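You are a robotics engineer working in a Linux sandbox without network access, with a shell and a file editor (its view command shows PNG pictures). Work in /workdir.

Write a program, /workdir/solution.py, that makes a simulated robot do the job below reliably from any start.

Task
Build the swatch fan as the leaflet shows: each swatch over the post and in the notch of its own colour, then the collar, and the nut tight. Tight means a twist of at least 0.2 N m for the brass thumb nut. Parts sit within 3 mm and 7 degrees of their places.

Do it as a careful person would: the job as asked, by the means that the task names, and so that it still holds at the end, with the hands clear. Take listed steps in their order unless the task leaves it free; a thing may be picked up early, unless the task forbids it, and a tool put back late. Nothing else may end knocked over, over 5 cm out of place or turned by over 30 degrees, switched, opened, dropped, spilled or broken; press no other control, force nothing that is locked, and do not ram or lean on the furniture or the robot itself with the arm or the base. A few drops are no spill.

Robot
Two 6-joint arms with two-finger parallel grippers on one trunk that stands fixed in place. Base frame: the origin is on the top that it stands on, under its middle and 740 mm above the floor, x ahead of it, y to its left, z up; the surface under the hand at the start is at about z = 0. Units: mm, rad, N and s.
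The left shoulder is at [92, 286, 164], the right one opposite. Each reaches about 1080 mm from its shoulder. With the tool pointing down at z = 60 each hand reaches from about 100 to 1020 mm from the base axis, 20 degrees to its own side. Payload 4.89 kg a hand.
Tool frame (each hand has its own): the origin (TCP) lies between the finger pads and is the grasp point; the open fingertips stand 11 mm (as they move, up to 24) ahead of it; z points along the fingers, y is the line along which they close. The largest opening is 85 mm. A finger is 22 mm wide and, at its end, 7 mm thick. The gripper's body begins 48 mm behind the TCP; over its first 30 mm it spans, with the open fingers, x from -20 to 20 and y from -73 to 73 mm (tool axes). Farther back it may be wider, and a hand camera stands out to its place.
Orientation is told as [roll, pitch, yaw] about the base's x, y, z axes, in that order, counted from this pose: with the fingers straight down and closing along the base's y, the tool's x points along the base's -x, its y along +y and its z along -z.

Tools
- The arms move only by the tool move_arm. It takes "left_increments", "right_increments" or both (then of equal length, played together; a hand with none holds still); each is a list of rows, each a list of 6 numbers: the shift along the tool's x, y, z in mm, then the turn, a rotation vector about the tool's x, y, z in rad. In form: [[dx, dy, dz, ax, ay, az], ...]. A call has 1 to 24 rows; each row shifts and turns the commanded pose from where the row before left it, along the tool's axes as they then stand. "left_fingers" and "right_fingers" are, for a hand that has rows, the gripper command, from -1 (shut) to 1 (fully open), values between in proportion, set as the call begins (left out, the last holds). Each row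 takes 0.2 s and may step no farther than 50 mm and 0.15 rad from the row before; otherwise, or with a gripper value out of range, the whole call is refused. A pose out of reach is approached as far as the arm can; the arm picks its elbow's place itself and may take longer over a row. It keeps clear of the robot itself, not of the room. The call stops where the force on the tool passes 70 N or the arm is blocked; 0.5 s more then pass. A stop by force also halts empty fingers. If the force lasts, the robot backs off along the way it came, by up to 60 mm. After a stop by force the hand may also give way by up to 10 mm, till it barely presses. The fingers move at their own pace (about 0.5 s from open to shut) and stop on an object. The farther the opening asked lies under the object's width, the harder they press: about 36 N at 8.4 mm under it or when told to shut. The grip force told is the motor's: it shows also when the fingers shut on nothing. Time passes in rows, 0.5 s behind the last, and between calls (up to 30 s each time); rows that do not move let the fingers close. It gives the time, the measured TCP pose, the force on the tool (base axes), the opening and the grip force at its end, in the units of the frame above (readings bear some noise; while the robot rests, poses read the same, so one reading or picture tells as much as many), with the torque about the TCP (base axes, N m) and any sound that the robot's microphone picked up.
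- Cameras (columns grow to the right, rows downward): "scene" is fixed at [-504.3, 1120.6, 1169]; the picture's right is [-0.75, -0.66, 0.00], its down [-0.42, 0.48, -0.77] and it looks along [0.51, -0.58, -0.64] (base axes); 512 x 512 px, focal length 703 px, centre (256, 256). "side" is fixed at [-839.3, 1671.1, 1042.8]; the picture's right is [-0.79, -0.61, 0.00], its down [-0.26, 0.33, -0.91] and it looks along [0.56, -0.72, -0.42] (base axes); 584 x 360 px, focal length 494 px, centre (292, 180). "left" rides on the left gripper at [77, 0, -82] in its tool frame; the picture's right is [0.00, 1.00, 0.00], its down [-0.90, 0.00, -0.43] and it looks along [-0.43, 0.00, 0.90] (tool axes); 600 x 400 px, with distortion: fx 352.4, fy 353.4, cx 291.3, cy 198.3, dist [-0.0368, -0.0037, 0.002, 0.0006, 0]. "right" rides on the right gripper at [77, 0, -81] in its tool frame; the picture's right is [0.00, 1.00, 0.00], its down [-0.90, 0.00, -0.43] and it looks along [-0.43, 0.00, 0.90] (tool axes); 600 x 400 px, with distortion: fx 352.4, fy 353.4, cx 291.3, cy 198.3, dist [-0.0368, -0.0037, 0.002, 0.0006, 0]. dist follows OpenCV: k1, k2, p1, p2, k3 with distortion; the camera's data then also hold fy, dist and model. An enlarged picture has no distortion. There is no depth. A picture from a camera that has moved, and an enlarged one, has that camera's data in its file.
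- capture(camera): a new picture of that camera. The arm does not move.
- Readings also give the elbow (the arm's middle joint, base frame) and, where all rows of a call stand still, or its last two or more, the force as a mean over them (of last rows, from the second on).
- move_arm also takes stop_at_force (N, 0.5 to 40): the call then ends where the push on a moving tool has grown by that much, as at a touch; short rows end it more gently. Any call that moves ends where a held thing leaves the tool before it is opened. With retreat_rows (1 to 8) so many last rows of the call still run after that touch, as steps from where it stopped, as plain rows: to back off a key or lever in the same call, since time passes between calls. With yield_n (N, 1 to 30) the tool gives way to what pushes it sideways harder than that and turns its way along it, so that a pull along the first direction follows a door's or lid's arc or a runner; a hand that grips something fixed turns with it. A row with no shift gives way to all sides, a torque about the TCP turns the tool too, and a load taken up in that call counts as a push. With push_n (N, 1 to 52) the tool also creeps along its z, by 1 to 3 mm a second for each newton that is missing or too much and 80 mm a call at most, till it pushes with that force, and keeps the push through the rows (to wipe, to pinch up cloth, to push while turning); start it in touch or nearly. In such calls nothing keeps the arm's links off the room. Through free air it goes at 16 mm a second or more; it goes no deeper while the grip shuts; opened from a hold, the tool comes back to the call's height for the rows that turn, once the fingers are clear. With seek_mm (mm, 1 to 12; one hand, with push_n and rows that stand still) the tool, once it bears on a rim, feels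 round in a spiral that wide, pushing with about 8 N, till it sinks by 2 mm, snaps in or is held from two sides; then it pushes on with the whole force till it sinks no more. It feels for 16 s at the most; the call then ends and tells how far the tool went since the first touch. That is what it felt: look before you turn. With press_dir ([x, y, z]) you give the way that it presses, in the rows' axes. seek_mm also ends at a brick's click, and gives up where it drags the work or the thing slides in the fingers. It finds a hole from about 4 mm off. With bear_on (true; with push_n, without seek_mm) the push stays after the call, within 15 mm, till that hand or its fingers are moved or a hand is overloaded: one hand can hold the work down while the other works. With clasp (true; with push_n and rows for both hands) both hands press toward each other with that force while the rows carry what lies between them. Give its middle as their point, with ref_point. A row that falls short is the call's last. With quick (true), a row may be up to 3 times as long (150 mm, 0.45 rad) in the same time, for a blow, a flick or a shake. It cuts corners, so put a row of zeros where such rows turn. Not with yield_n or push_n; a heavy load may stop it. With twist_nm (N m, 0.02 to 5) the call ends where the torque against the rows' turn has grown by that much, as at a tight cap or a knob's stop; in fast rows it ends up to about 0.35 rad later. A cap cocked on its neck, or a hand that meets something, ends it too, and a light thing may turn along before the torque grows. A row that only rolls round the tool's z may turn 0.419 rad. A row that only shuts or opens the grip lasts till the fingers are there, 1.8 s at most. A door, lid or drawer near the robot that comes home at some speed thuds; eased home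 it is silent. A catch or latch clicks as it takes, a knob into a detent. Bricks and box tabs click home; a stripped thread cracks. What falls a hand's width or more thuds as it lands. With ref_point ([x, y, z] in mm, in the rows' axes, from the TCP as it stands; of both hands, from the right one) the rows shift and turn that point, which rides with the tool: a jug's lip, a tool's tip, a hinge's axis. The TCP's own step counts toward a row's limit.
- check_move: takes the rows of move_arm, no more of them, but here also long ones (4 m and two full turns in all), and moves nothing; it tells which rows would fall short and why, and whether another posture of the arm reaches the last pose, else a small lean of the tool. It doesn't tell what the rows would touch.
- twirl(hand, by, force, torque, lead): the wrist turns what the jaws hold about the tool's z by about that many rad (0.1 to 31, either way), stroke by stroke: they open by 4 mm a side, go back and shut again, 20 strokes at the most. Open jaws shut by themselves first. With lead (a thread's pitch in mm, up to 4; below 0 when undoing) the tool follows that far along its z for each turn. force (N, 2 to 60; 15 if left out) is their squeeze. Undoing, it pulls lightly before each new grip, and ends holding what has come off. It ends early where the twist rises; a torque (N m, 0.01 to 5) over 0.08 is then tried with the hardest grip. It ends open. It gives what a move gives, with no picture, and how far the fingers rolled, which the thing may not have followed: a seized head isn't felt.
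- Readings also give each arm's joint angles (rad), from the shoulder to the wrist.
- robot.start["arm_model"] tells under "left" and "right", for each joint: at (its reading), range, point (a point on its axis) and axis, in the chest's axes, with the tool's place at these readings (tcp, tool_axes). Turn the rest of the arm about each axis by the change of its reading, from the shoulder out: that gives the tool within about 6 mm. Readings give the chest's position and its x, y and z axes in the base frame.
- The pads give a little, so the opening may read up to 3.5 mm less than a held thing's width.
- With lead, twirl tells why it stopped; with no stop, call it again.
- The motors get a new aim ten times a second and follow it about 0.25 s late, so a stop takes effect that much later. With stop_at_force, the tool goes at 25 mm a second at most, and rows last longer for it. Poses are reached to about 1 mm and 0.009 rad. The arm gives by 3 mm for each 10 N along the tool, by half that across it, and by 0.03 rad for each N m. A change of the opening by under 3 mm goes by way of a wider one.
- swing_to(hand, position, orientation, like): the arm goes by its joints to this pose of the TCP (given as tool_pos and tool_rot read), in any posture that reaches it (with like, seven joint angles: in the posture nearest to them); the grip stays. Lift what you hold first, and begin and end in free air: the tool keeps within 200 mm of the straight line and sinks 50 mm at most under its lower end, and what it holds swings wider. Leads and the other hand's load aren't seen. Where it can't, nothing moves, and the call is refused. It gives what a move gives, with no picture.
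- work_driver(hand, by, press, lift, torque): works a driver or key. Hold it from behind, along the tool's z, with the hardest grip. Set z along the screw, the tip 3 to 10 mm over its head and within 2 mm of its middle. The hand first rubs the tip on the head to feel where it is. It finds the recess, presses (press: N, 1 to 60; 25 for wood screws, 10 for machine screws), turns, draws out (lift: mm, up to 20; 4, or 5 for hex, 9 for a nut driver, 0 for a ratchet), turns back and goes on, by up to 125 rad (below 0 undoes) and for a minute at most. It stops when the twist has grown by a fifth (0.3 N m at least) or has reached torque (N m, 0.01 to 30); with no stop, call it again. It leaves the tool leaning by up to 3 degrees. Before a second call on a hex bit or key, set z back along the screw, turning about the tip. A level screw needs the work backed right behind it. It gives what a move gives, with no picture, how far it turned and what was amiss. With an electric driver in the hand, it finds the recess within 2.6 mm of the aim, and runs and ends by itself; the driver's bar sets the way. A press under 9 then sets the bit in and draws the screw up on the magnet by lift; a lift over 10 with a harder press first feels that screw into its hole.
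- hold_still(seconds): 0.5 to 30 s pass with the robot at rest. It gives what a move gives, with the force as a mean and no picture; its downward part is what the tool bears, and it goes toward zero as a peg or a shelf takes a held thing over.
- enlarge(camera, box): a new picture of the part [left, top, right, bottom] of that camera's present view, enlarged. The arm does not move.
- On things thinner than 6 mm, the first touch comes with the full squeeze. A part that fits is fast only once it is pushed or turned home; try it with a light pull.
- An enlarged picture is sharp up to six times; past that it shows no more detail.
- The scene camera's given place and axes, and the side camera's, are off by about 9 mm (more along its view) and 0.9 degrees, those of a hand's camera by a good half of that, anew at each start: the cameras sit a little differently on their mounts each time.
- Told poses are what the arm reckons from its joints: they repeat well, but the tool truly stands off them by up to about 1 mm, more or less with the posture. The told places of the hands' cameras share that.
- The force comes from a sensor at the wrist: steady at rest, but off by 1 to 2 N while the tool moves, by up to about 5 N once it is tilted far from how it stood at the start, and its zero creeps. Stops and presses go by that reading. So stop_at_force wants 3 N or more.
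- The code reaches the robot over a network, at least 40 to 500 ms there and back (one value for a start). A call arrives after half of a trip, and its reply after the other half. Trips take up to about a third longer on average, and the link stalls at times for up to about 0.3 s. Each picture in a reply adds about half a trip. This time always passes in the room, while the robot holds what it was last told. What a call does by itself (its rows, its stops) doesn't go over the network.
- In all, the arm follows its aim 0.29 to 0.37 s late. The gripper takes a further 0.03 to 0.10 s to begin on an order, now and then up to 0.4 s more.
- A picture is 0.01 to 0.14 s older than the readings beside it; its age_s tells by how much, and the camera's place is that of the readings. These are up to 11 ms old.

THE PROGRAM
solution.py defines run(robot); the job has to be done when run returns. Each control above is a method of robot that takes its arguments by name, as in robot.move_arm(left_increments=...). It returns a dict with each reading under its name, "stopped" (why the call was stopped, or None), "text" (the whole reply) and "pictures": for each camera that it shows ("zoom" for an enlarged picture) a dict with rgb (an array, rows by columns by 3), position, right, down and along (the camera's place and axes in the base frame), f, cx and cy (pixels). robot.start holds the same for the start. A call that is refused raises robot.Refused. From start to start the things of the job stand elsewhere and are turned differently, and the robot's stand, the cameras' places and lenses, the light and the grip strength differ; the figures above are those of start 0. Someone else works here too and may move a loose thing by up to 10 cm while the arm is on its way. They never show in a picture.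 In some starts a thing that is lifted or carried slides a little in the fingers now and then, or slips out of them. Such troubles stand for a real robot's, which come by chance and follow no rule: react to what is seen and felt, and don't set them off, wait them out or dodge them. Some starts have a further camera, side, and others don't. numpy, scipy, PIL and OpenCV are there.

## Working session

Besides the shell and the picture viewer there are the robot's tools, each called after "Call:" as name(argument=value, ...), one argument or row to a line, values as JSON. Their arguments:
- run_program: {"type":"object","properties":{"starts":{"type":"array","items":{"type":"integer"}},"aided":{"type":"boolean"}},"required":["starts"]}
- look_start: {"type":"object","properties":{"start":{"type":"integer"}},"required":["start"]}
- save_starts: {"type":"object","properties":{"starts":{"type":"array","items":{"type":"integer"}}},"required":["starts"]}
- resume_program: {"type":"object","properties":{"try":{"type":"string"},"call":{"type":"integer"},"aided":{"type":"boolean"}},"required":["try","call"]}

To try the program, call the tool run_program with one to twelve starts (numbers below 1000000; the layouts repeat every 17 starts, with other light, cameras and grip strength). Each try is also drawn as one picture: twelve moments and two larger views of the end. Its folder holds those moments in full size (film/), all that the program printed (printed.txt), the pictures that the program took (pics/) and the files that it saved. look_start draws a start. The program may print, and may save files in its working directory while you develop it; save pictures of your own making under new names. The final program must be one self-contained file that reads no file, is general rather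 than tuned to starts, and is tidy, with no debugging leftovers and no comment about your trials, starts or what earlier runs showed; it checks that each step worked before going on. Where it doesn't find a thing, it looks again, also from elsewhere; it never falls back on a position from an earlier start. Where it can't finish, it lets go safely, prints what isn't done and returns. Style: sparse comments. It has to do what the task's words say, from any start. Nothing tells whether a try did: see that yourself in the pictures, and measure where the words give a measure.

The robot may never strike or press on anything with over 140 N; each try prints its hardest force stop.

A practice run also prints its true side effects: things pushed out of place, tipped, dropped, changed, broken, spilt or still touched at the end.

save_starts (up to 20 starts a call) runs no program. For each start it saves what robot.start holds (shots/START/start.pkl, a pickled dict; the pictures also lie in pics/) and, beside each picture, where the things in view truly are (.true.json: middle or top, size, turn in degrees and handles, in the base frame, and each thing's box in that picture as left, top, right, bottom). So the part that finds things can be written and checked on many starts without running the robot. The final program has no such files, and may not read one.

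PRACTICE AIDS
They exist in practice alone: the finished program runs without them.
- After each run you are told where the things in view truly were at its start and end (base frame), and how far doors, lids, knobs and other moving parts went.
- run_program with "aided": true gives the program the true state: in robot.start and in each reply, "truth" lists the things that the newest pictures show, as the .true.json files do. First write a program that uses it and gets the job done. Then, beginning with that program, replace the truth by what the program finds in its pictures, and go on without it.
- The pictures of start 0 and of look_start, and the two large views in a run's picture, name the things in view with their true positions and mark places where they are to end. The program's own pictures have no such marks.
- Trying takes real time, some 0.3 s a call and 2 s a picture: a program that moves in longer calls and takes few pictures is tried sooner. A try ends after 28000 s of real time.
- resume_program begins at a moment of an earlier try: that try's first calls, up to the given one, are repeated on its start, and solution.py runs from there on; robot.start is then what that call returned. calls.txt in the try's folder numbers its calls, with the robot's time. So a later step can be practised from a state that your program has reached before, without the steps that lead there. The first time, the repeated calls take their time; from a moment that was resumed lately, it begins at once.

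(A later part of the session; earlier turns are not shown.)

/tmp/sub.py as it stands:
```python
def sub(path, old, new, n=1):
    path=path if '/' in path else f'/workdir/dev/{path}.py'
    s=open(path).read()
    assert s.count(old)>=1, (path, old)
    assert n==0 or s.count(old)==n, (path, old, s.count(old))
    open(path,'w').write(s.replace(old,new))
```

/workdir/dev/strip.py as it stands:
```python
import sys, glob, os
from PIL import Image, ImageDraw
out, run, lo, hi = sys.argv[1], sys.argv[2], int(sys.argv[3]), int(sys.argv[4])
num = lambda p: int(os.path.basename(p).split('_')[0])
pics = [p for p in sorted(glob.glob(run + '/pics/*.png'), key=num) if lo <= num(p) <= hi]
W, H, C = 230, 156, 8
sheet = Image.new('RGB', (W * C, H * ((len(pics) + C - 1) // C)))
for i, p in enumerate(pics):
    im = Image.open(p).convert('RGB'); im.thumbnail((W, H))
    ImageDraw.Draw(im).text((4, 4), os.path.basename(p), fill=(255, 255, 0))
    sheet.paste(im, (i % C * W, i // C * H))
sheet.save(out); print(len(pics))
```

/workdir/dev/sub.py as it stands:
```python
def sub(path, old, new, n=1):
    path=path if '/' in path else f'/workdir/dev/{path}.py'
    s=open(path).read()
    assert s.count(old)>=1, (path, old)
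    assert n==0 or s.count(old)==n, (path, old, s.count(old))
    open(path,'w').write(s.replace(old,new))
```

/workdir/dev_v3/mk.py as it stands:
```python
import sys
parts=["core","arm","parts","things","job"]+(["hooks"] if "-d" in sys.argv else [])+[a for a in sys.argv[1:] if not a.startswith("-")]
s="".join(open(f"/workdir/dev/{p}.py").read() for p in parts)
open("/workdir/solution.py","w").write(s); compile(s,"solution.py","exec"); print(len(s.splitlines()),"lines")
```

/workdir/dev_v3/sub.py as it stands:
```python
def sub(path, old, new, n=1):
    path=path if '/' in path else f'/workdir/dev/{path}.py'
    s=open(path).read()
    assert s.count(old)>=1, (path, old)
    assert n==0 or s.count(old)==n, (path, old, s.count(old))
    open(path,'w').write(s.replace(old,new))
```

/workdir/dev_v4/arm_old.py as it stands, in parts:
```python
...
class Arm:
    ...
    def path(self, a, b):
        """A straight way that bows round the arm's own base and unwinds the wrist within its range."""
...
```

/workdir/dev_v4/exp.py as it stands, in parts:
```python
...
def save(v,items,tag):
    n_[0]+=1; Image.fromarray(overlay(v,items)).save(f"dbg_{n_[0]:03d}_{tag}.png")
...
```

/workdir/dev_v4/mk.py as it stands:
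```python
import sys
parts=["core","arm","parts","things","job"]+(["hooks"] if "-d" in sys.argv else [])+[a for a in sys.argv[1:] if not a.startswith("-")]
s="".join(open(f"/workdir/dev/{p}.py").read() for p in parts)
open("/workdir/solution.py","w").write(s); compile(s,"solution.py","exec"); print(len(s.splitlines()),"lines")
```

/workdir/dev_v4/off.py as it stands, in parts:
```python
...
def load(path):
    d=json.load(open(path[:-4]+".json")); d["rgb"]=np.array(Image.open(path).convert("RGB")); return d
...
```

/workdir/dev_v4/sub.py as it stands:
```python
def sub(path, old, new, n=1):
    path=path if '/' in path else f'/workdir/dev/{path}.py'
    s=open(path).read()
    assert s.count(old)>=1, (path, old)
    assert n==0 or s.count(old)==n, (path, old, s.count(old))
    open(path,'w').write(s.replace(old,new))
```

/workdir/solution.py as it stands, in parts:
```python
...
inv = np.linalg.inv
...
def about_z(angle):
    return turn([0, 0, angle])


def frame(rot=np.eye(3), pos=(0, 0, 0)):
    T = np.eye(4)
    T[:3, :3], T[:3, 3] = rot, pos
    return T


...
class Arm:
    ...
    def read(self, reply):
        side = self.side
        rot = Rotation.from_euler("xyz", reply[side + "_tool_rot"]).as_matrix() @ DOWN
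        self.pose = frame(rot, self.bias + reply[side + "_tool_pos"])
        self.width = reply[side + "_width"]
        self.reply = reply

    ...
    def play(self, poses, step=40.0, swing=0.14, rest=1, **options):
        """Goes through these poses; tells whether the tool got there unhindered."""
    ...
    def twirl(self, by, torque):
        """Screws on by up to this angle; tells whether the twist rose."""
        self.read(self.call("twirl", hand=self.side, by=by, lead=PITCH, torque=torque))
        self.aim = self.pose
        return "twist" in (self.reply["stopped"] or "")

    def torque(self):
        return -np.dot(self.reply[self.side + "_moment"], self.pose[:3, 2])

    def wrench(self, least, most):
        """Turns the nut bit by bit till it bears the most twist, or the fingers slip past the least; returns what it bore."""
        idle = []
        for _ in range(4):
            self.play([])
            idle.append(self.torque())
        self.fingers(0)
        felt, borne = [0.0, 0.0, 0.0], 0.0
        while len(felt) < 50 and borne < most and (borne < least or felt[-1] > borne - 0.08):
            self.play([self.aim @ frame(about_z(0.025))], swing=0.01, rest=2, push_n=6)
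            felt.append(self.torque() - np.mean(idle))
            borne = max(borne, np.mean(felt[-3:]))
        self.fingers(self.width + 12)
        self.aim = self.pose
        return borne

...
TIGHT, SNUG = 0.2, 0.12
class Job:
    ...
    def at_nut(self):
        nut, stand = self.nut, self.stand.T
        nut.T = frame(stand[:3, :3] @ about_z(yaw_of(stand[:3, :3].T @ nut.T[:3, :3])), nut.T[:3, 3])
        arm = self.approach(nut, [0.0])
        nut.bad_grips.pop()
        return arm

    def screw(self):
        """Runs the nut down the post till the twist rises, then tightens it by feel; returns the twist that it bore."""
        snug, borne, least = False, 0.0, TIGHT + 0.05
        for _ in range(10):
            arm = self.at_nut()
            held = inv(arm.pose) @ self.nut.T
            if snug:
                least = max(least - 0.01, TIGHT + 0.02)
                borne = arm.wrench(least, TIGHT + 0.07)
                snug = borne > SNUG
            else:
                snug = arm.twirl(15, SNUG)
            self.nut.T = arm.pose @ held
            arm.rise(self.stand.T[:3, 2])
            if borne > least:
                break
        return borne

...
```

Call:
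resume_program(
  try="052_start106",
  call=416,
  aided=true,
)

```text
start 106: the program ran to its end; ended at 1135 s after 61 calls; force stops 0; side effects: fan nut is still touched; picture: runs/056_start106/film.png
truly, at the start (base frame, mm): swatch stand middle [306.0, -73.0, 40.0], turned -2.0 degrees; red swatch middle [402.0, -254.0, 18.0], turned -88.0 degrees; orange swatch middle [388.0, 186.0, 18.0], turned -88.0 degrees; yellow swatch middle [406.0, -374.0, 18.0], turned -88.0 degrees; green swatch middle [386.0, 246.0, 18.0], turned -88.0 degrees; blue swatch middle [404.0, -314.0, 18.0], turned -88.0 degrees; purple swatch middle [390.0, 126.0, 18.0], turned -88.0 degrees; steel collar middle [273.0, 188.0, 10.0], turned 148.0 degrees; brass thumb nut middle [205.0, 75.0, 10.0], turned 78.0 degrees; swatch fan leaflet middle [643.0, -66.0, 133.0], turned -90.0 degrees; grey work board middle [365.0, -65.0, 8.0], turned -88.0 degrees
truly, at the end (base frame, mm): swatch stand middle [307.0, -77.0, 40.0], turned -4.0 degrees; red swatch middle [260.0, -71.0, 27.0], turned 46.0 degrees; orange swatch middle [278.0, -59.0, 32.0], turned 26.0 degrees; yellow swatch middle [298.0, -53.0, 37.0], turned 6.0 degrees; green swatch middle [320.0, -55.0, 42.0], turned -14.0 degrees; blue swatch middle [339.0, -63.0, 47.0], turned -34.0 degrees; purple swatch middle [354.0, -78.0, 52.0], turned -54.0 degrees; steel collar middle [305.0, -114.0, 58.0], turned 113.0 degrees; brass thumb nut middle [305.0, -113.0, 68.0], turned -25.0 degrees; grey work board middle [365.0, -65.0, 8.0], turned -88.0 degrees; swatch fan leaflet middle [643.0, -66.0, 133.0], turned -90.0 degrees; folded purple t-shirt middle [272.0, 708.0, 29.0], turned -89.0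 degrees; folded purple t-shirt middle [279.0, 711.0, 9.0], turned -91.0 degrees
start nut 12.0 stand -1.0 z 89.0 w 36.7
   [0.14, 0.12, 0.2, 0.16, 0.2, 0.22, 0.2, 0.2, 0.22, 0.22, 0.2, 0.18] best 0.215
A slow push nut -14.0 stand -2.0 z 85.4 w 24.8
   regrip w 24.1 yaw 0.939 Mz -0.03
   [0.12, 0.16, 0.26, 0.26, 0.22, 0.22, 0.16, 0.16, 0.16, 0.14, 0.2, 0.12] best 0.252
C slow no push nut -21.0 stand -3.0 z 86.2 w 25.2
   regrip w 24.1 yaw 0.824 Mz 0.0
D fast push nut -21.0 stand -3.0 z 87.4 w 25.6
   regrip w 24.1 yaw 0.819 Mz 0.03
E fast no push nut -21.0 stand -3.0 z 87.3 w 25.6
   regrip w 24.1 yaw 0.833 Mz -0.03
the twist at the wrist rose to the torque asked for
F twirl nut -21.0 stand -4.0 z 89.1 w 37.4
   regrip w 24.1 yaw 0.83 Mz 0.02
   [0.11, 0.16, 0.22, 0.18, 0.26, 0.26, 0.2, 0.24, 0.16, 0.22] best 0.242
G slow no push nut -25.0 stand -4.0 z 89.0 w 25.2
```

```bash
cd /workdir && cp solution.py exp_wrench2.py && cp sol_clean_v1.py solution.py
```

```text
(no output)
```

```bash
cd /workdir && for r in runs/046_start* runs/021_start* runs/022_start*; do echo -n "$(basename $r) $(stat -c %y $r/solution.py | cut -c12-19); "; done; echo; cp -r dev dev_v5 && python3 - <<'EOF'
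exec(open('dev/sub.py').read())
sub('arm', '''        """Turns the nut bit by bit till it bears the most twist, or the fingers slip past the least; returns what it bore."""
''', '''        """Turns the nut bit by bit till the twist reaches most, or grows no more past least; returns what it bore."""
''')
sub('arm', '''        felt, borne = [0.0, 0.0, 0.0], 0.0
        while len(felt) < 50 and borne < most and (borne < least or felt[-1] > borne - 0.08):
            self.play([self.aim @ frame(about_z(0.025))], swing=0.01, rest=2, push_n=6)
            felt.append(self.torque() - np.mean(idle))
            borne = max(borne, np.mean(felt[-3:]))
''', '''        # The push keeps the stand from turning along, but it takes from the twist that a weak grip can pass on.
        push = float(np.interp(self.reply[self.side + "_gripper_force"], (24, 30), (3, 6)))
        felt, borne, peak = [0.0, 0.0, 0.0], 0.0, 0
        while len(felt) < 50 and borne < most and (borne < least or len(felt) < peak + 6):
            self.play([self.aim @ frame(about_z(0.025))], swing=0.01, rest=2, push_n=push)
            felt.append(self.torque() - np.mean(idle))
            borne, peak = max((borne, peak), (np.mean(felt[-3:]), len(felt)))
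''')
sub('job', '''            arm = self.at_nut()
            held = inv(arm.pose) @ self.nut.T
            if snug:
''', '''            arm = self.at_nut()
            if snug:
''')
sub('job', '''            else:
                snug = arm.twirl(15, SNUG)
            self.nut.T = arm.pose @ held
''', '''            else:
                held = inv(arm.pose) @ self.nut.T
                snug = arm.twirl(15, SNUG)
                self.nut.T = arm.pose @ held
''')
EOF
python3 dev/mk.py && diff sol_clean_v1.py solution.py; python3 -m py_compile solution.py && grep -n "def near" -A22 solution.py; python3 -c "
import pickle,glob
s=pickle.load(open(glob.glob('shots/*/start.pkl')[0],'rb')); print([k for k in s if 'grip' in k])"
```

```text
046_start59 08:32:28; 046_start60 08:33:09; 046_start61 08:33:12; 046_start62 08:32:31; 046_start64 08:32:30; 046_start66 08:33:13; 046_start67 08:33:13; 046_start73 08:32:31; 021_start17 21:04:35; 021_start18 21:05:03; 021_start19 21:05:01; 021_start20 21:05:02; 021_start21 21:04:35; 021_start22 21:05:25; 021_start23 21:05:02; 021_start24 21:04:35; 021_start25 21:04:35; 022_start26 21:06:29; 022_start27 21:07:02; 022_start28 21:07:00; 022_start29 21:07:00; 022_start30 21:06:31; 022_start31 21:06:32; 022_start32 21:06:57; 022_start33 21:06:32; 
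1640 lines
710c710
<         """Turns the nut bit by bit till it bears the most twist, or the fingers slip past the least; returns what it bore."""
---
>         """Turns the nut bit by bit till the twist reaches most, or grows no more past least; returns what it bore."""
716,718c716,720
<         felt, borne = [0.0, 0.0, 0.0], 0.0
<         while len(felt) < 50 and borne < most and (borne < least or felt[-1] > borne - 0.08):
<             self.play([self.aim @ frame(about_z(0.025))], swing=0.01, rest=2, push_n=6)
---
>         # The push keeps the stand from turning along, but it takes from the twist that a weak grip can pass on.
>         push = float(np.interp(self.reply[self.side + "_gripper_force"], (24, 30), (3, 6)))
>         felt, borne, peak = [0.0, 0.0, 0.0], 0.0, 0
>         while len(felt) < 50 and borne < most and (borne < least or len(felt) < peak + 6):
>             self.play([self.aim @ frame(about_z(0.025))], swing=0.01, rest=2, push_n=push)
720c722
<             borne = max(borne, np.mean(felt[-3:]))
---
>             borne, peak = max((borne, peak), (np.mean(felt[-3:]), len(felt)))
1572d1573
<             held = inv(arm.pose) @ self.nut.T
1577a1579
>                 held = inv(arm.pose) @ self.nut.T
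1579c1581
<             self.nut.T = arm.pose @ held
---
>                 self.nut.T = arm.pose @ held
924:    def near(self, views, T, spread, reach=4.0, slack=1e-3):
925-        """Its pose and the quality of the fit, where it is known to within reach (mm)."""
926-        slid = slide(views[-1], self.model, [T @ frame(about_z(yaw)) for yaw in self.yaws], reach)
927-        starts = [T] + [P for P, _ in slid]
928-        return best(fit(views, self.model, P, spread, (2, 1.2, 0.7, 0.4, 0.3), self.pivot, slack) for P in starts)
929-
930-    def match(self, views, scene):
931-        """Its pose in these close-ups and the quality of the fit, 0 where it is not in them."""
932-        among = [view.among(scene) for view in views]
933-        spread = self.spread * (self.one_view if len(views) == 1 else 1)
934-
935-        def judged(P, quality):
936-            points = carry(P, self.model.edges[::5, :3])
937-            borne = self.deepest < points[:, 2].min() < RAIL + 10 or scene.room(points) < 25
938-            return P, quality * (borne and self.resembles(among, P))
939-
940-        def refine(P):
941-            return judged(*fit(among, self.model, P, spread, pivot=self.pivot, slack=0.3))
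942-
943-        T, quality = judged(*self.near(among, self.T, spread, slack=0.3))
944-        if quality < self.plain:
945-            T, quality = best([(T, quality), *map(refine, self.guesses(views))])
946-        for x in np.random.default_rng(0).normal(size=(8, 6)) * spread * 0.4:
['left_gripper_force', 'right_gripper_force']
```

```bash
cd /workdir && cp solution.py sol_clean_v2.py && awk 'length>130' solution.py | wc -l
```

```text
0
```

Call:
run_program(
  starts=[106,240,105,109,111,116,117,123,115,102,103],
)

```text
start 106: the program ran to its end; ended at 1134 s after 507 calls; force stops 0; side effects: none; picture: runs/057_start106/film.png
truly, at the start (base frame, mm): swatch stand middle [306.0, -73.0, 40.0], turned -2.0 degrees; red swatch middle [402.0, -254.0, 18.0], turned -88.0 degrees; orange swatch middle [388.0, 186.0, 18.0], turned -88.0 degrees; yellow swatch middle [406.0, -374.0, 18.0], turned -88.0 degrees; green swatch middle [386.0, 246.0, 18.0], turned -88.0 degrees; blue swatch middle [404.0, -314.0, 18.0], turned -88.0 degrees; purple swatch middle [390.0, 126.0, 18.0], turned -88.0 degrees; steel collar middle [273.0, 188.0, 10.0], turned 148.0 degrees; brass thumb nut middle [205.0, 75.0, 10.0], turned 78.0 degrees; swatch fan leaflet middle [643.0, -66.0, 133.0], turned -90.0 degrees; grey work board middle [365.0, -65.0, 8.0], turned -88.0 degrees
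truly, at the end (base frame, mm): swatch stand middle [306.0, -74.0, 40.0], turned -3.0 degrees; red swatch middle [259.0, -69.0, 27.0], turned 47.0 degrees; orange swatch middle [276.0, -56.0, 32.0], turned 27.0 degrees; yellow swatch middle [296.0, -51.0, 37.0], turned 7.0 degrees; green swatch middle [318.0, -51.0, 42.0], turned -13.0 degrees; blue swatch middle [338.0, -60.0, 47.0], turned -33.0 degrees; purple swatch middle [353.0, -75.0, 52.0], turned -54.0 degrees; steel collar middle [304.0, -111.0, 58.0], turned 114.0 degrees; brass thumb nut middle [304.0, -111.0, 68.0], turned -19.0 degrees; folded purple t-shirt middle [272.0, 708.0, 29.0], turned -89.0 degrees
The fan is built, and the nut bore 0.23 N m.

start 240: the program ran to its end; ended at 1024 s after 460 calls; force stops 0; side effects: none; picture: runs/057_start240/film.png
truly, at the start (base frame, mm): swatch stand middle [145.0, -743.0, 38.0], turned -19.0 degrees; red swatch middle [358.0, -880.0, 18.0], turned -93.0 degrees; orange swatch middle [378.0, -441.0, 18.0], turned -93.0 degrees; yellow swatch middle [353.0, -1000.0, 18.0], turned -93.0 degrees; green swatch middle [381.0, -381.0, 18.0], turned -93.0 degrees; blue swatch middle [355.0, -940.0, 18.0], turned -93.0 degrees; purple swatch middle [376.0, -501.0, 18.0], turned -93.0 degrees; steel collar middle [403.0, -324.0, 10.0], turned 63.0 degrees; brass thumb nut middle [358.0, -596.0, 13.0], turned 44.0 degrees; folded purple t-shirt middle [272.0, 108.0, 29.0], turned -89.0 degrees; folded purple t-shirt middle [279.0, 111.0, 9.0], turned -91.0 degrees; swatch fan leaflet middle [621.0, -704.0, 133.0], turned -90.0 degrees; grey work board middle [336.0, -689.0, 8.0], turned -93.0 degrees
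truly, at the end (base frame, mm): swatch stand middle [142.0, -745.0, 38.0], turned -21.0 degrees; red swatch middle [99.0, -726.0, 23.0], turned 30.0 degrees; orange swatch middle [119.0, -719.0, 29.0], turned 10.0 degrees; yellow swatch middle [140.0, -719.0, 35.0], turned -10.0 degrees; green swatch middle [160.0, -727.0, 41.0], turned -31.0 degrees; blue swatch middle [176.0, -741.0, 47.0], turned -51.0 degrees; purple swatch middle [186.0, -760.0, 52.0], turned -71.0 degrees; steel collar middle [129.0, -779.0, 55.0], turned 11.0 degrees; brass thumb nut middle [128.0, -779.0, 66.0], turned -41.0 degrees; swatch fan leaflet middle [621.0, -704.0, 133.0], turned -90.0 degrees; grey work board middle [336.0, -689.0, 8.0], turned -93.0 degrees; folded purple t-shirt middle [272.0, 108.0, 29.0], turned -89.0 degrees; folded purple t-shirt middle [279.0, 111.0, 9.0], turned -91.0 degrees
The fan is built, and the nut bore 0.27 N m.

start 105: the program ran to its end; ended at 956 s after 452 calls; force stops 0; side effects: none; picture: runs/057_start105/film.png
truly, at the start (base frame, mm): swatch stand middle [191.0, -17.0, 39.0], turned 15.0 degrees; red swatch middle [385.0, -161.0, 18.0], turned -92.0 degrees; orange swatch middle [403.0, 279.0, 18.0], turned -92.0 degrees; yellow swatch middle [381.0, -281.0, 18.0], turned -92.0 degrees; green swatch middle [406.0, 339.0, 18.0], turned -92.0 degrees; blue swatch middle [383.0, -221.0, 18.0], turned -92.0 degrees; purple swatch middle [401.0, 219.0, 18.0], turned -92.0 degrees; steel collar middle [496.0, 99.0, 10.0], turned 120.0 degrees; brass thumb nut middle [426.0, -332.0, 13.0], turned -173.0 degrees; swatch fan leaflet middle [645.0, 51.0, 133.0], turned -91.0 degrees; grey work board middle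 [362.0, 30.0, 8.0], turned -92.0 degrees
truly, at the end (base frame, mm): swatch stand middle [189.0, -19.0, 39.0], turned 14.0 degrees; red swatch middle [144.0, -27.0, 24.0], turned 64.0 degrees; orange swatch middle [157.0, -10.0, 29.0], turned 43.0 degrees; yellow swatch middle [174.0, 1.0, 35.0], turned 24.0 degrees; green swatch middle [195.0, 7.0, 41.0], turned 3.0 degrees; blue swatch middle [215.0, 4.0, 47.0], turned -17.0 degrees; purple swatch middle [233.0, -6.0, 53.0], turned -37.0 degrees; steel collar middle [197.0, -55.0, 57.0], turned 104.0 degrees; brass thumb nut middle [196.0, -54.0, 68.0], turned -155.0 degrees; folded purple t-shirt middle [272.0, 808.0, 29.0], turned -89.0 degrees
The fan is built, and the nut bore 0.27 N m.

start 109: the program ran to its end; ended at 1274 s after 543 calls; force stops 0; side effects: none; picture: runs/057_start109/film.png
truly, at the start (base frame, mm): swatch stand middle [109.0, 187.0, 37.0], turned -74.0 degrees; red swatch middle [362.0, -60.0, 18.0], turned -90.0 degrees; orange swatch middle [360.0, 380.0, 18.0], turned -90.0 degrees; yellow swatch middle [362.0, -180.0, 18.0], turned -90.0 degrees; green swatch middle [360.0, 440.0, 18.0], turned -90.0 degrees; blue swatch middle [362.0, -120.0, 18.0], turned -90.0 degrees; purple swatch middle [361.0, 320.0, 18.0], turned -90.0 degrees; steel collar middle [281.0, 504.0, 10.0], turned 83.0 degrees; brass thumb nut middle [211.0, -121.0, 13.0], turned -29.0 degrees; swatch fan leaflet middle [619.0, 119.0, 133.0], turned -90.0 degrees; grey work board middle [330.0, 130.0, 8.0], turned -90.0 degrees; folded purple t-shirt middle [272.0, 908.0, 29.0], turned -89.0 degrees; folded purple t-shirt middle [279.0, 911.0, 9.0], turned -91.0 degrees
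truly, at the end (base frame, mm): swatch stand middle [106.0, 187.0, 34.0], turned -78.0 degrees; red swatch middle [98.0, 233.0, 21.0], turned -28.0 degrees; orange swatch middle [115.0, 219.0, 26.0], turned -48.0 degrees; yellow swatch middle [126.0, 202.0, 31.0], turned -68.0 degrees; green swatch middle [131.0, 181.0, 36.0], turned -89.0 degrees; blue swatch middle [128.0, 160.0, 41.0], turned -108.0 degrees; purple swatch middle [118.0, 142.0, 46.0], turned -128.0 degrees; steel collar middle [70.0, 179.0, 52.0], turned -25.0 degrees; brass thumb nut middle [70.0, 179.0, 62.0], turned -35.0 degrees; swatch fan leaflet middle [619.0, 119.0, 133.0], turned -90.0 degrees
The fan is built, and the nut bore 0.30 N m.

start 111: the program ran to its end; ended at 1051 s after 487 calls; force stops 0; side effects: none; picture: runs/057_start111/film.png
truly, at the start (base frame, mm): swatch stand middle [208.0, -120.0, 39.0], turned -158.0 degrees; red swatch middle [404.0, -284.0, 18.0], turned -91.0 degrees; orange swatch middle [409.0, 156.0, 18.0], turned -91.0 degrees; yellow swatch middle [403.0, -404.0, 18.0], turned -91.0 degrees; green swatch middle [410.0, 216.0, 18.0], turned -91.0 degrees; blue swatch middle [404.0, -344.0, 18.0], turned -91.0 degrees; purple swatch middle [409.0, 96.0, 18.0], turned -91.0 degrees; steel collar middle [501.0, 13.0, 10.0], turned 47.0 degrees; brass thumb nut middle [470.0, -231.0, 13.0], turned -137.0 degrees; swatch fan leaflet middle [643.0, -66.0, 133.0], turned -90.0 degrees; grey work board middle [375.0, -93.0, 8.0], turned -91.0 degrees
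truly, at the end (base frame, mm): swatch stand middle [202.0, -120.0, 39.0], turned -158.0 degrees; red swatch middle [247.0, -106.0, 28.0], turned -108.0 degrees; orange swatch middle [236.0, -124.0, 33.0], turned -128.0 degrees; yellow swatch middle [221.0, -138.0, 37.0], turned -149.0 degrees; green swatch middle [201.0, -146.0, 41.0], turned -168.0 degrees; blue swatch middle [179.0, -147.0, 45.0], turned 172.0 degrees; purple swatch middle [159.0, -140.0, 48.0], turned 152.0 degrees; steel collar middle [188.0, -87.0, 56.0], turned 75.0 degrees; brass thumb nut middle [187.0, -87.0, 66.0], turned -115.0 degrees; folded purple t-shirt middle [272.0, 708.0, 29.0], turned -89.0 degrees
Trying again: the collar slipped out of the fingers.
The fan is built, and the nut bore 0.30 N m.

start 116: the program ran to its end; ended at 1337 s after 704 calls; force stops 0; side effects: none; picture: runs/057_start116/film.png
truly, at the start (base frame, mm): swatch stand middle [85.0, 205.0, 38.0], turned -113.0 degrees; red swatch middle [301.0, -154.0, 18.0], turned -90.0 degrees; orange swatch middle [304.0, 286.0, 18.0], turned -90.0 degrees; yellow swatch middle [300.0, -274.0, 18.0], turned -90.0 degrees; green swatch middle [305.0, 346.0, 18.0], turned -90.0 degrees; blue swatch middle [301.0, -214.0, 18.0], turned -90.0 degrees; purple swatch middle [304.0, 226.0, 18.0], turned -90.0 degrees; steel collar middle [104.0, -31.0, 4.0], turned -65.0 degrees; brass thumb nut middle [337.0, -47.0, 13.0], turned -54.0 degrees; swatch fan leaflet middle [543.0, 6.0, 133.0], turned -91.0 degrees; grey work board middle [272.0, 37.0, 8.0], turned -90.0 degrees; folded purple t-shirt middle [172.0, 808.0, 29.0], turned -89.0 degrees; folded purple t-shirt middle [179.0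, 811.0, 9.0], turned -91.0 degrees
truly, at the end (base frame, mm): swatch stand middle [83.0, 204.0, 38.0], turned -113.0 degrees; red swatch middle [104.0, 247.0, 26.0], turned -63.0 degrees; orange swatch middle [110.0, 227.0, 32.0], turned -83.0 degrees; yellow swatch middle [108.0, 205.0, 36.0], turned -103.0 degrees; green swatch middle [99.0, 186.0, 41.0], turned -123.0 degrees; blue swatch middle [85.0, 170.0, 45.0], turned -143.0 degrees; purple swatch middle [65.0, 160.0, 49.0], turned -163.0 degrees; steel collar middle [47.0, 219.0, 54.0], turned 60.0 degrees; brass thumb nut middle [47.0, 219.0, 64.0], turned -161.0 degrees; swatch fan leaflet middle [543.0, 6.0, 133.0], turned -91.0 degrees
The fan is built, and the nut bore 0.28 N m.

start 117: the program ran to its end; ended at 1095 s after 536 calls; force stops 0; side effects: none; picture: runs/057_start117/film.png
truly, at the start (base frame, mm): swatch stand middle [154.0, -112.0, 40.0], turned 9.0 degrees; red swatch middle [344.0, -232.0, 18.0], turned -90.0 degrees; orange swatch middle [344.0, 208.0, 18.0], turned -90.0 degrees; yellow swatch middle [344.0, -352.0, 18.0], turned -90.0 degrees; green swatch middle [343.0, 268.0, 18.0], turned -90.0 degrees; blue swatch middle [344.0, -292.0, 18.0], turned -90.0 degrees; purple swatch middle [344.0, 148.0, 18.0], turned -90.0 degrees; steel collar middle [363.0, 344.0, 10.0], turned -60.0 degrees; brass thumb nut middle [242.0, -363.0, 13.0], turned 71.0 degrees; swatch fan leaflet middle [579.0, -46.0, 133.0], turned -89.0 degrees; grey work board middle [313.0, -42.0, 8.0], turned -90.0 degrees
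truly, at the end (base frame, mm): swatch stand middle [153.0, -113.0, 39.0], turned 6.0 degrees; red swatch middle [106.0, -115.0, 24.0], turned 56.0 degrees; orange swatch middle [121.0, -100.0, 30.0], turned 36.0 degrees; yellow swatch middle [140.0, -90.0, 36.0], turned 16.0 degrees; green swatch middle [161.0, -88.0, 42.0], turned -5.0 degrees; blue swatch middle [181.0, -94.0, 48.0], turned -24.0 degrees; purple swatch middle [199.0, -106.0, 54.0], turned -45.0 degrees; steel collar middle [155.0, -149.0, 57.0], turned -56.0 degrees; brass thumb nut middle [155.0, -149.0, 68.0], turned 74.0 degrees; folded purple t-shirt middle [222.0, 758.0, 29.0], turned -89.0 degrees; folded purple t-shirt middle [229.0, 761.0, 9.0], turned -91.0 degrees
The fan is built, and the nut bore 0.27 N m.

start 123: the program ran to its end; ended at 1099 s after 446 calls; force stops 0; side effects: none; picture: runs/057_start123/film.png
truly, at the start (base frame, mm): swatch stand middle [306.0, -73.0, 40.0], turned -2.0 degrees; red swatch middle [402.0, -254.0, 18.0], turned -88.0 degrees; orange swatch middle [388.0, 186.0, 18.0], turned -88.0 degrees; yellow swatch middle [406.0, -374.0, 18.0], turned -88.0 degrees; green swatch middle [386.0, 246.0, 18.0], turned -88.0 degrees; blue swatch middle [404.0, -314.0, 18.0], turned -88.0 degrees; purple swatch middle [390.0, 126.0, 18.0], turned -88.0 degrees; steel collar middle [273.0, 188.0, 10.0], turned 148.0 degrees; brass thumb nut middle [205.0, 75.0, 10.0], turned 78.0 degrees; swatch fan leaflet middle [643.0, -66.0, 133.0], turned -90.0 degrees; grey work board middle [365.0, -65.0, 8.0], turned -88.0 degrees
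truly, at the end (base frame, mm): swatch stand middle [304.0, -76.0, 40.0], turned -4.0 degrees; red swatch middle [258.0, -71.0, 27.0], turned 46.0 degrees; orange swatch middle [275.0, -58.0, 32.0], turned 26.0 degrees; yellow swatch middle [295.0, -52.0, 37.0], turned 6.0 degrees; green swatch middle [317.0, -53.0, 42.0], turned -14.0 degrees; blue swatch middle [336.0, -62.0, 47.0], turned -34.0 degrees; purple swatch middle [352.0, -77.0, 52.0], turned -54.0 degrees; steel collar middle [302.0, -113.0, 58.0], turned 113.0 degrees; brass thumb nut middle [302.0, -112.0, 68.0], turned -23.0 degrees
The fan is built, and the nut bore 0.33 N m.

start 115: the program ran to its end; ended at 1113 s after 527 calls; force stops 0; side effects: none; picture: runs/057_start115/film.png
truly, at the start (base frame, mm): swatch stand middle [414.0, -83.0, 40.0], turned -69.0 degrees; red swatch middle [393.0, -278.0, 18.0], turned -92.0 degrees; orange swatch middle [405.0, 162.0, 18.0], turned -92.0 degrees; yellow swatch middle [390.0, -398.0, 18.0], turned -92.0 degrees; green swatch middle [406.0, 222.0, 18.0], turned -92.0 degrees; blue swatch middle [392.0, -338.0, 18.0], turned -92.0 degrees; purple swatch middle [403.0, 102.0, 18.0], turned -92.0 degrees; steel collar middle [237.0, -46.0, 10.0], turned -91.0 degrees; brass thumb nut middle [206.0, -251.0, 10.0], turned -68.0 degrees; grey work board middle [367.0, -87.0, 8.0], turned -92.0 degrees; swatch fan leaflet middle [643.0, -52.0, 133.0], turned -91.0 degrees
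truly, at the end (base frame, mm): swatch stand middle [412.0, -84.0, 40.0], turned -70.0 degrees; red swatch middle [398.0, -39.0, 27.0], turned -20.0 degrees; orange swatch middle [417.0, -49.0, 32.0], turned -39.0 degrees; yellow swatch middle [431.0, -65.0, 37.0], turned -59.0 degrees; green swatch middle [438.0, -86.0, 42.0], turned -80.0 degrees; blue swatch middle [438.0, -107.0, 47.0], turned -100.0 degrees; purple swatch middle [431.0, -128.0, 52.0], turned -120.0 degrees; steel collar middle [378.0, -97.0, 58.0], turned -136.0 degrees; brass thumb nut middle [378.0, -97.0, 68.0], turned -57.0 degrees; folded purple t-shirt middle [272.0, 708.0, 29.0], turned -89.0 degrees
The fan is built, and the nut bore 0.30 N m.

start 102: the program ran to its end; ended at 1141 s after 540 calls; force stops 0; side effects: none; picture: runs/057_start102/film.png
truly, at the start (base frame, mm): swatch stand middle [255.0, 12.0, 40.0], turned -18.0 degrees; red swatch middle [355.0, -217.0, 18.0], turned -89.0 degrees; orange swatch middle [343.0, 223.0, 18.0], turned -89.0 degrees; yellow swatch middle [358.0, -337.0, 18.0], turned -89.0 degrees; green swatch middle [342.0, 283.0, 18.0], turned -89.0 degrees; blue swatch middle [356.0, -277.0, 18.0], turned -89.0 degrees; purple swatch middle [345.0, 163.0, 18.0], turned -89.0 degrees; steel collar middle [449.0, -26.0, 10.0], turned -79.0 degrees; brass thumb nut middle [170.0, -273.0, 10.0], turned 118.0 degrees; swatch fan leaflet middle [593.0, -16.0, 133.0], turned -90.0 degrees; grey work board middle [319.0, -27.0, 8.0], turned -89.0 degrees
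truly, at the end (base frame, mm): swatch stand middle [254.0, 12.0, 40.0], turned -19.0 degrees; red swatch middle [210.0, 30.0, 27.0], turned 31.0 degrees; orange swatch middle [230.0, 37.0, 32.0], turned 11.0 degrees; yellow swatch middle [251.0, 38.0, 37.0], turned -9.0 degrees; green swatch middle [271.0, 31.0, 42.0], turned -29.0 degrees; blue swatch middle [288.0, 18.0, 47.0], turned -49.0 degrees; purple swatch middle [299.0, -1.0, 52.0], turned -69.0 degrees; steel collar middle [242.0, -23.0, 58.0], turned -99.0 degrees; brass thumb nut middle [242.0, -22.0, 68.0], turned -128.0 degrees; folded purple t-shirt middle [222.0, 758.0, 29.0], turned -89.0 degrees; folded purple t-shirt middle [229.0, 761.0, 9.0], turned -91.0 degrees
The fan is built, and the nut bore 0.30 N m.

start 103: the program ran to its end; ended at 992 s after 460 calls; force stops 0; side effects: none; picture: runs/057_start103/film.png
truly, at the start (base frame, mm): swatch stand middle [404.0, -21.0, 40.0], turned 105.0 degrees; red swatch middle [375.0, -218.0, 18.0], turned -90.0 degrees; orange swatch middle [371.0, 222.0, 18.0], turned -90.0 degrees; yellow swatch middle [375.0, -338.0, 18.0], turned -90.0 degrees; green swatch middle [371.0, 282.0, 18.0], turned -90.0 degrees; blue swatch middle [375.0, -278.0, 18.0], turned -90.0 degrees; purple swatch middle [372.0, 162.0, 18.0], turned -90.0 degrees; steel collar middle [214.0, 26.0, 10.0], turned -146.0 degrees; brass thumb nut middle [207.0, -39.0, 13.0], turned 61.0 degrees; swatch fan leaflet middle [628.0, 39.0, 133.0], turned -89.0 degrees; grey work board middle [342.0, -28.0, 8.0], turned -90.0 degrees
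truly, at the end (base frame, mm): swatch stand middle [404.0, -22.0, 40.0], turned 104.0 degrees; red swatch middle [412.0, -69.0, 27.0], turned 154.0 degrees; orange swatch middle [395.0, -56.0, 32.0], turned 134.0 degrees; yellow swatch middle [383.0, -38.0, 37.0], turned 114.0 degrees; green swatch middle [378.0, -17.0, 42.0], turned 93.0 degrees; blue swatch middle [381.0, 4.0, 47.0], turned 73.0 degrees; purple swatch middle [391.0, 23.0, 52.0], turned 53.0 degrees; steel collar middle [439.0, -13.0, 58.0], turned -141.0 degrees; brass thumb nut middle [439.0, -14.0, 68.0], turned 36.0 degrees; folded purple t-shirt middle [271.0, 758.0, 29.0], turned -89.0 degrees
Trying again: the collar is no longer where it was.
The fan is built, and the nut bore 0.27 N m.
```

```bash
cd /workdir && cmp solution.py sol_clean_v2.py && python3 - <<'EOF'
import glob, os
from PIL import Image, ImageDraw
runs=[f'runs/057_start{s}' for s in (106,240,105,109,111,116,117,123,115,102,103)]
W,H=400,264
sheet=Image.new('RGB',(W*4,H*6))
for i,run in enumerate(runs):
    pics=sorted(glob.glob(run+'/pics/*.png'),key=lambda p:int(os.path.basename(p).split('_')[0]))
    for c,p in enumerate((pics[-3],pics[-1])):
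        im=Image.open(p).convert('RGB'); im.thumbnail((W,H))
        ImageDraw.Draw(im).text((4,4),run[9:]+' '+os.path.basename(p),fill=(255,255,0))
        sheet.paste(im,((i%2*2+c)*W,i//2*H))
sheet.save('ends057.png')
EOF
python3 dev/strip.py s103.png runs/057_start103 300 400; python3 dev/strip.py s111.png runs/057_start111 310 420
```

```text
19
21
```

View /workdir/ends057.png

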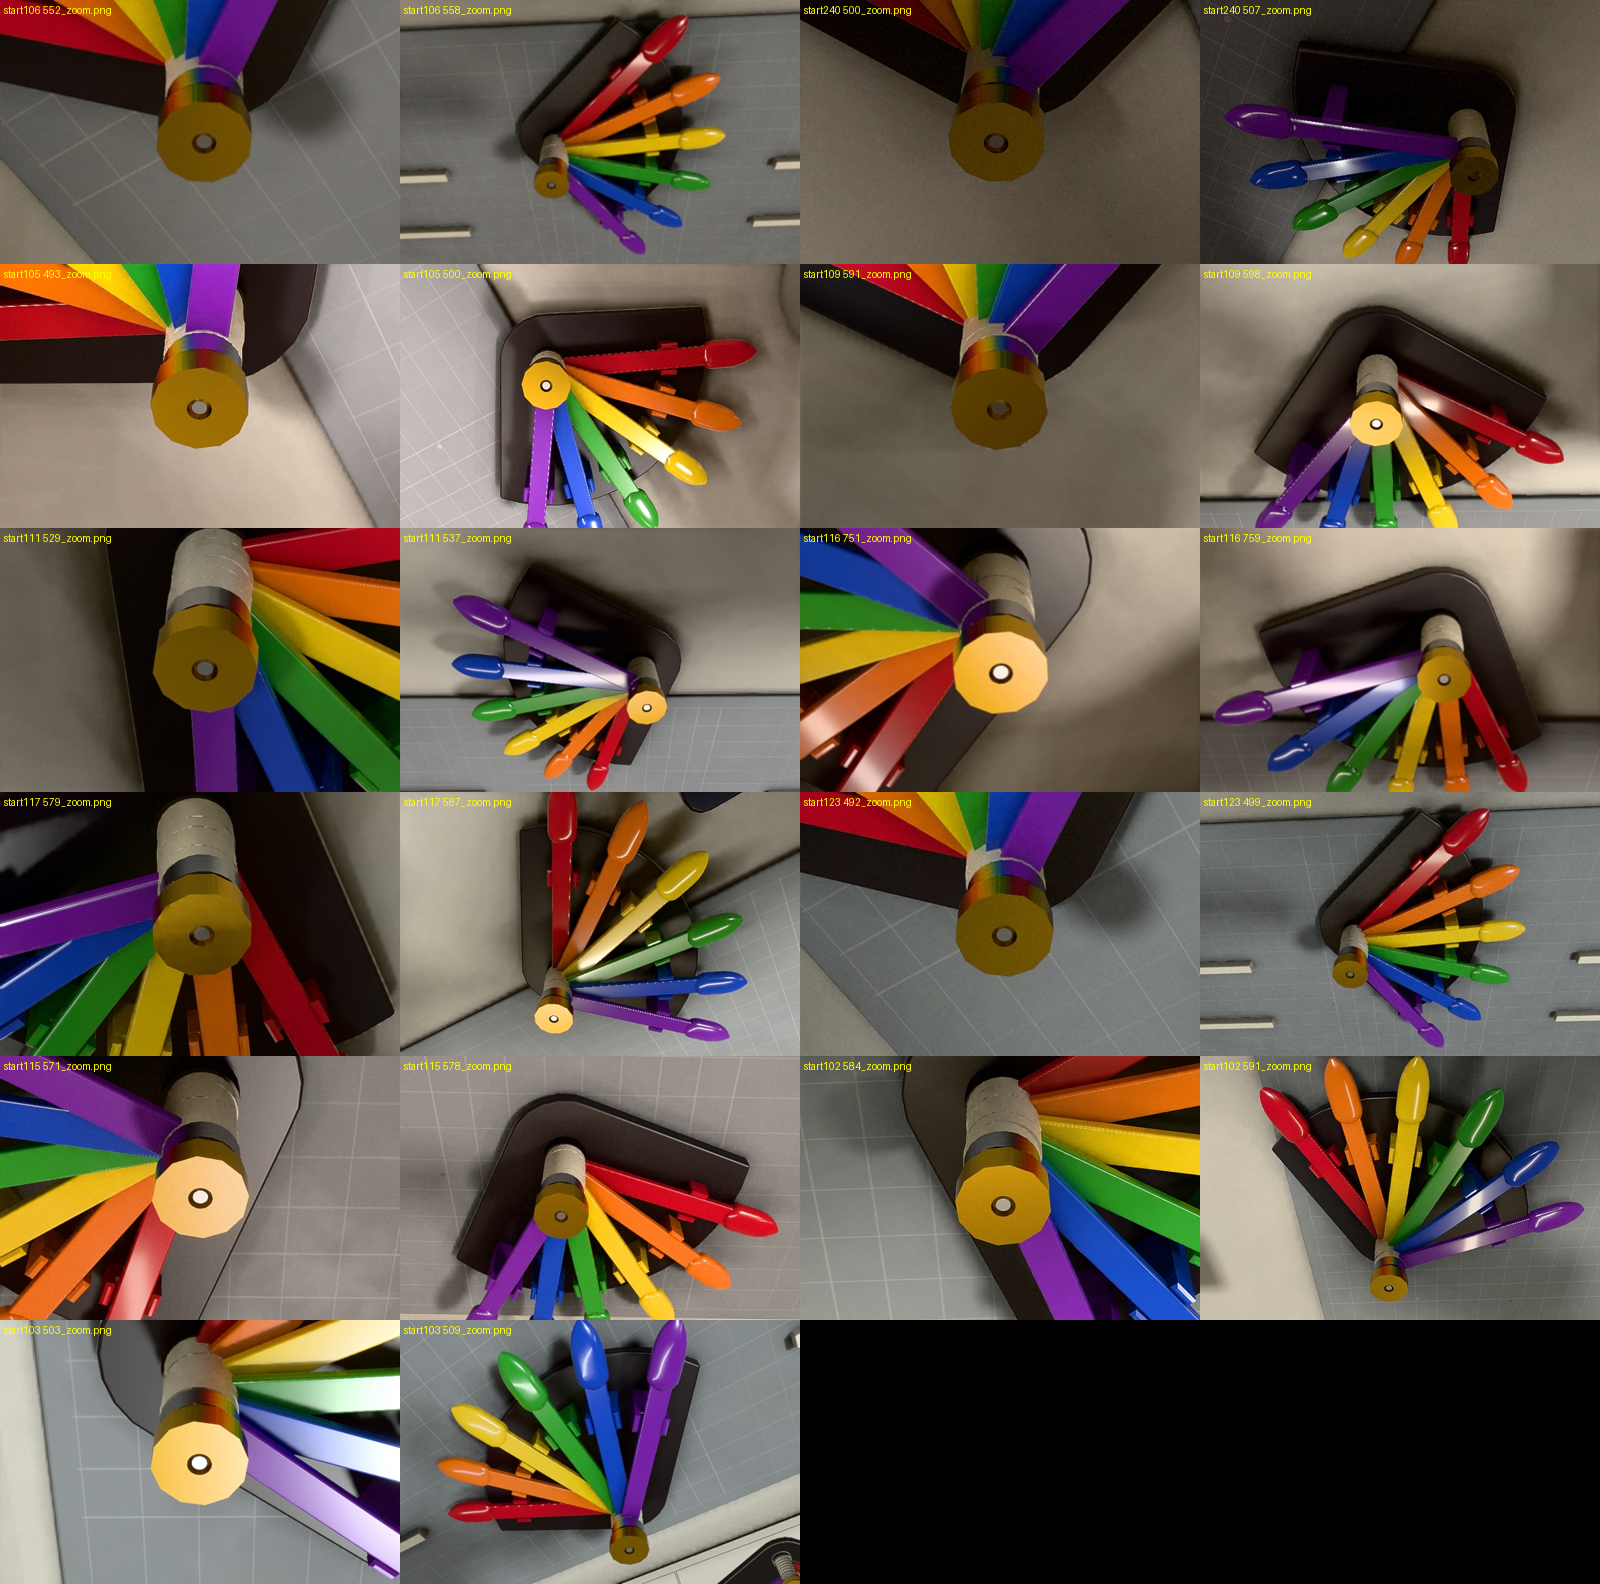

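View /workdir/s103.png

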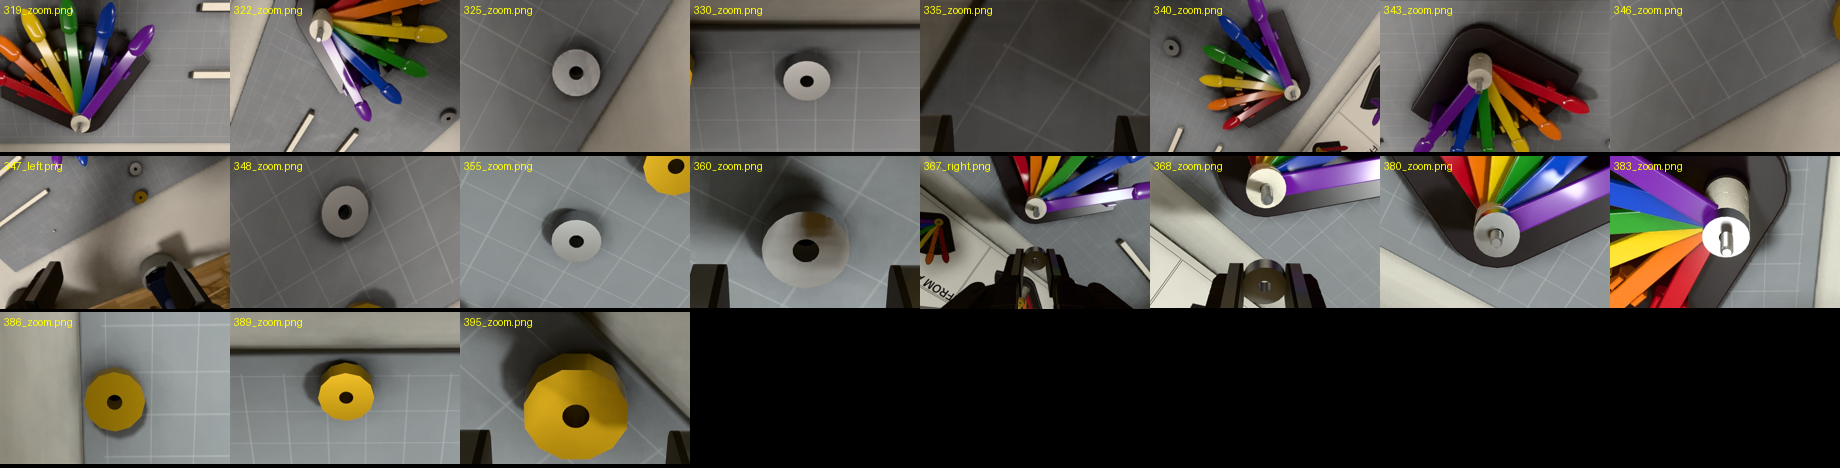

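View /workdir/s111.png

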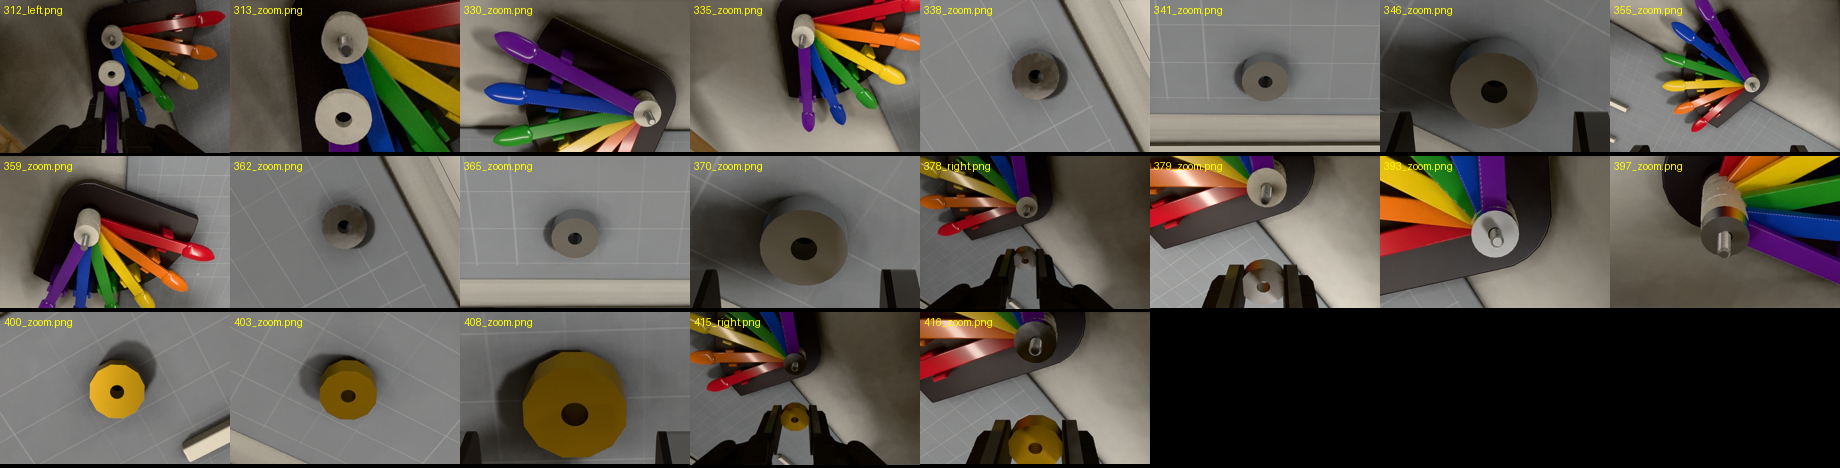

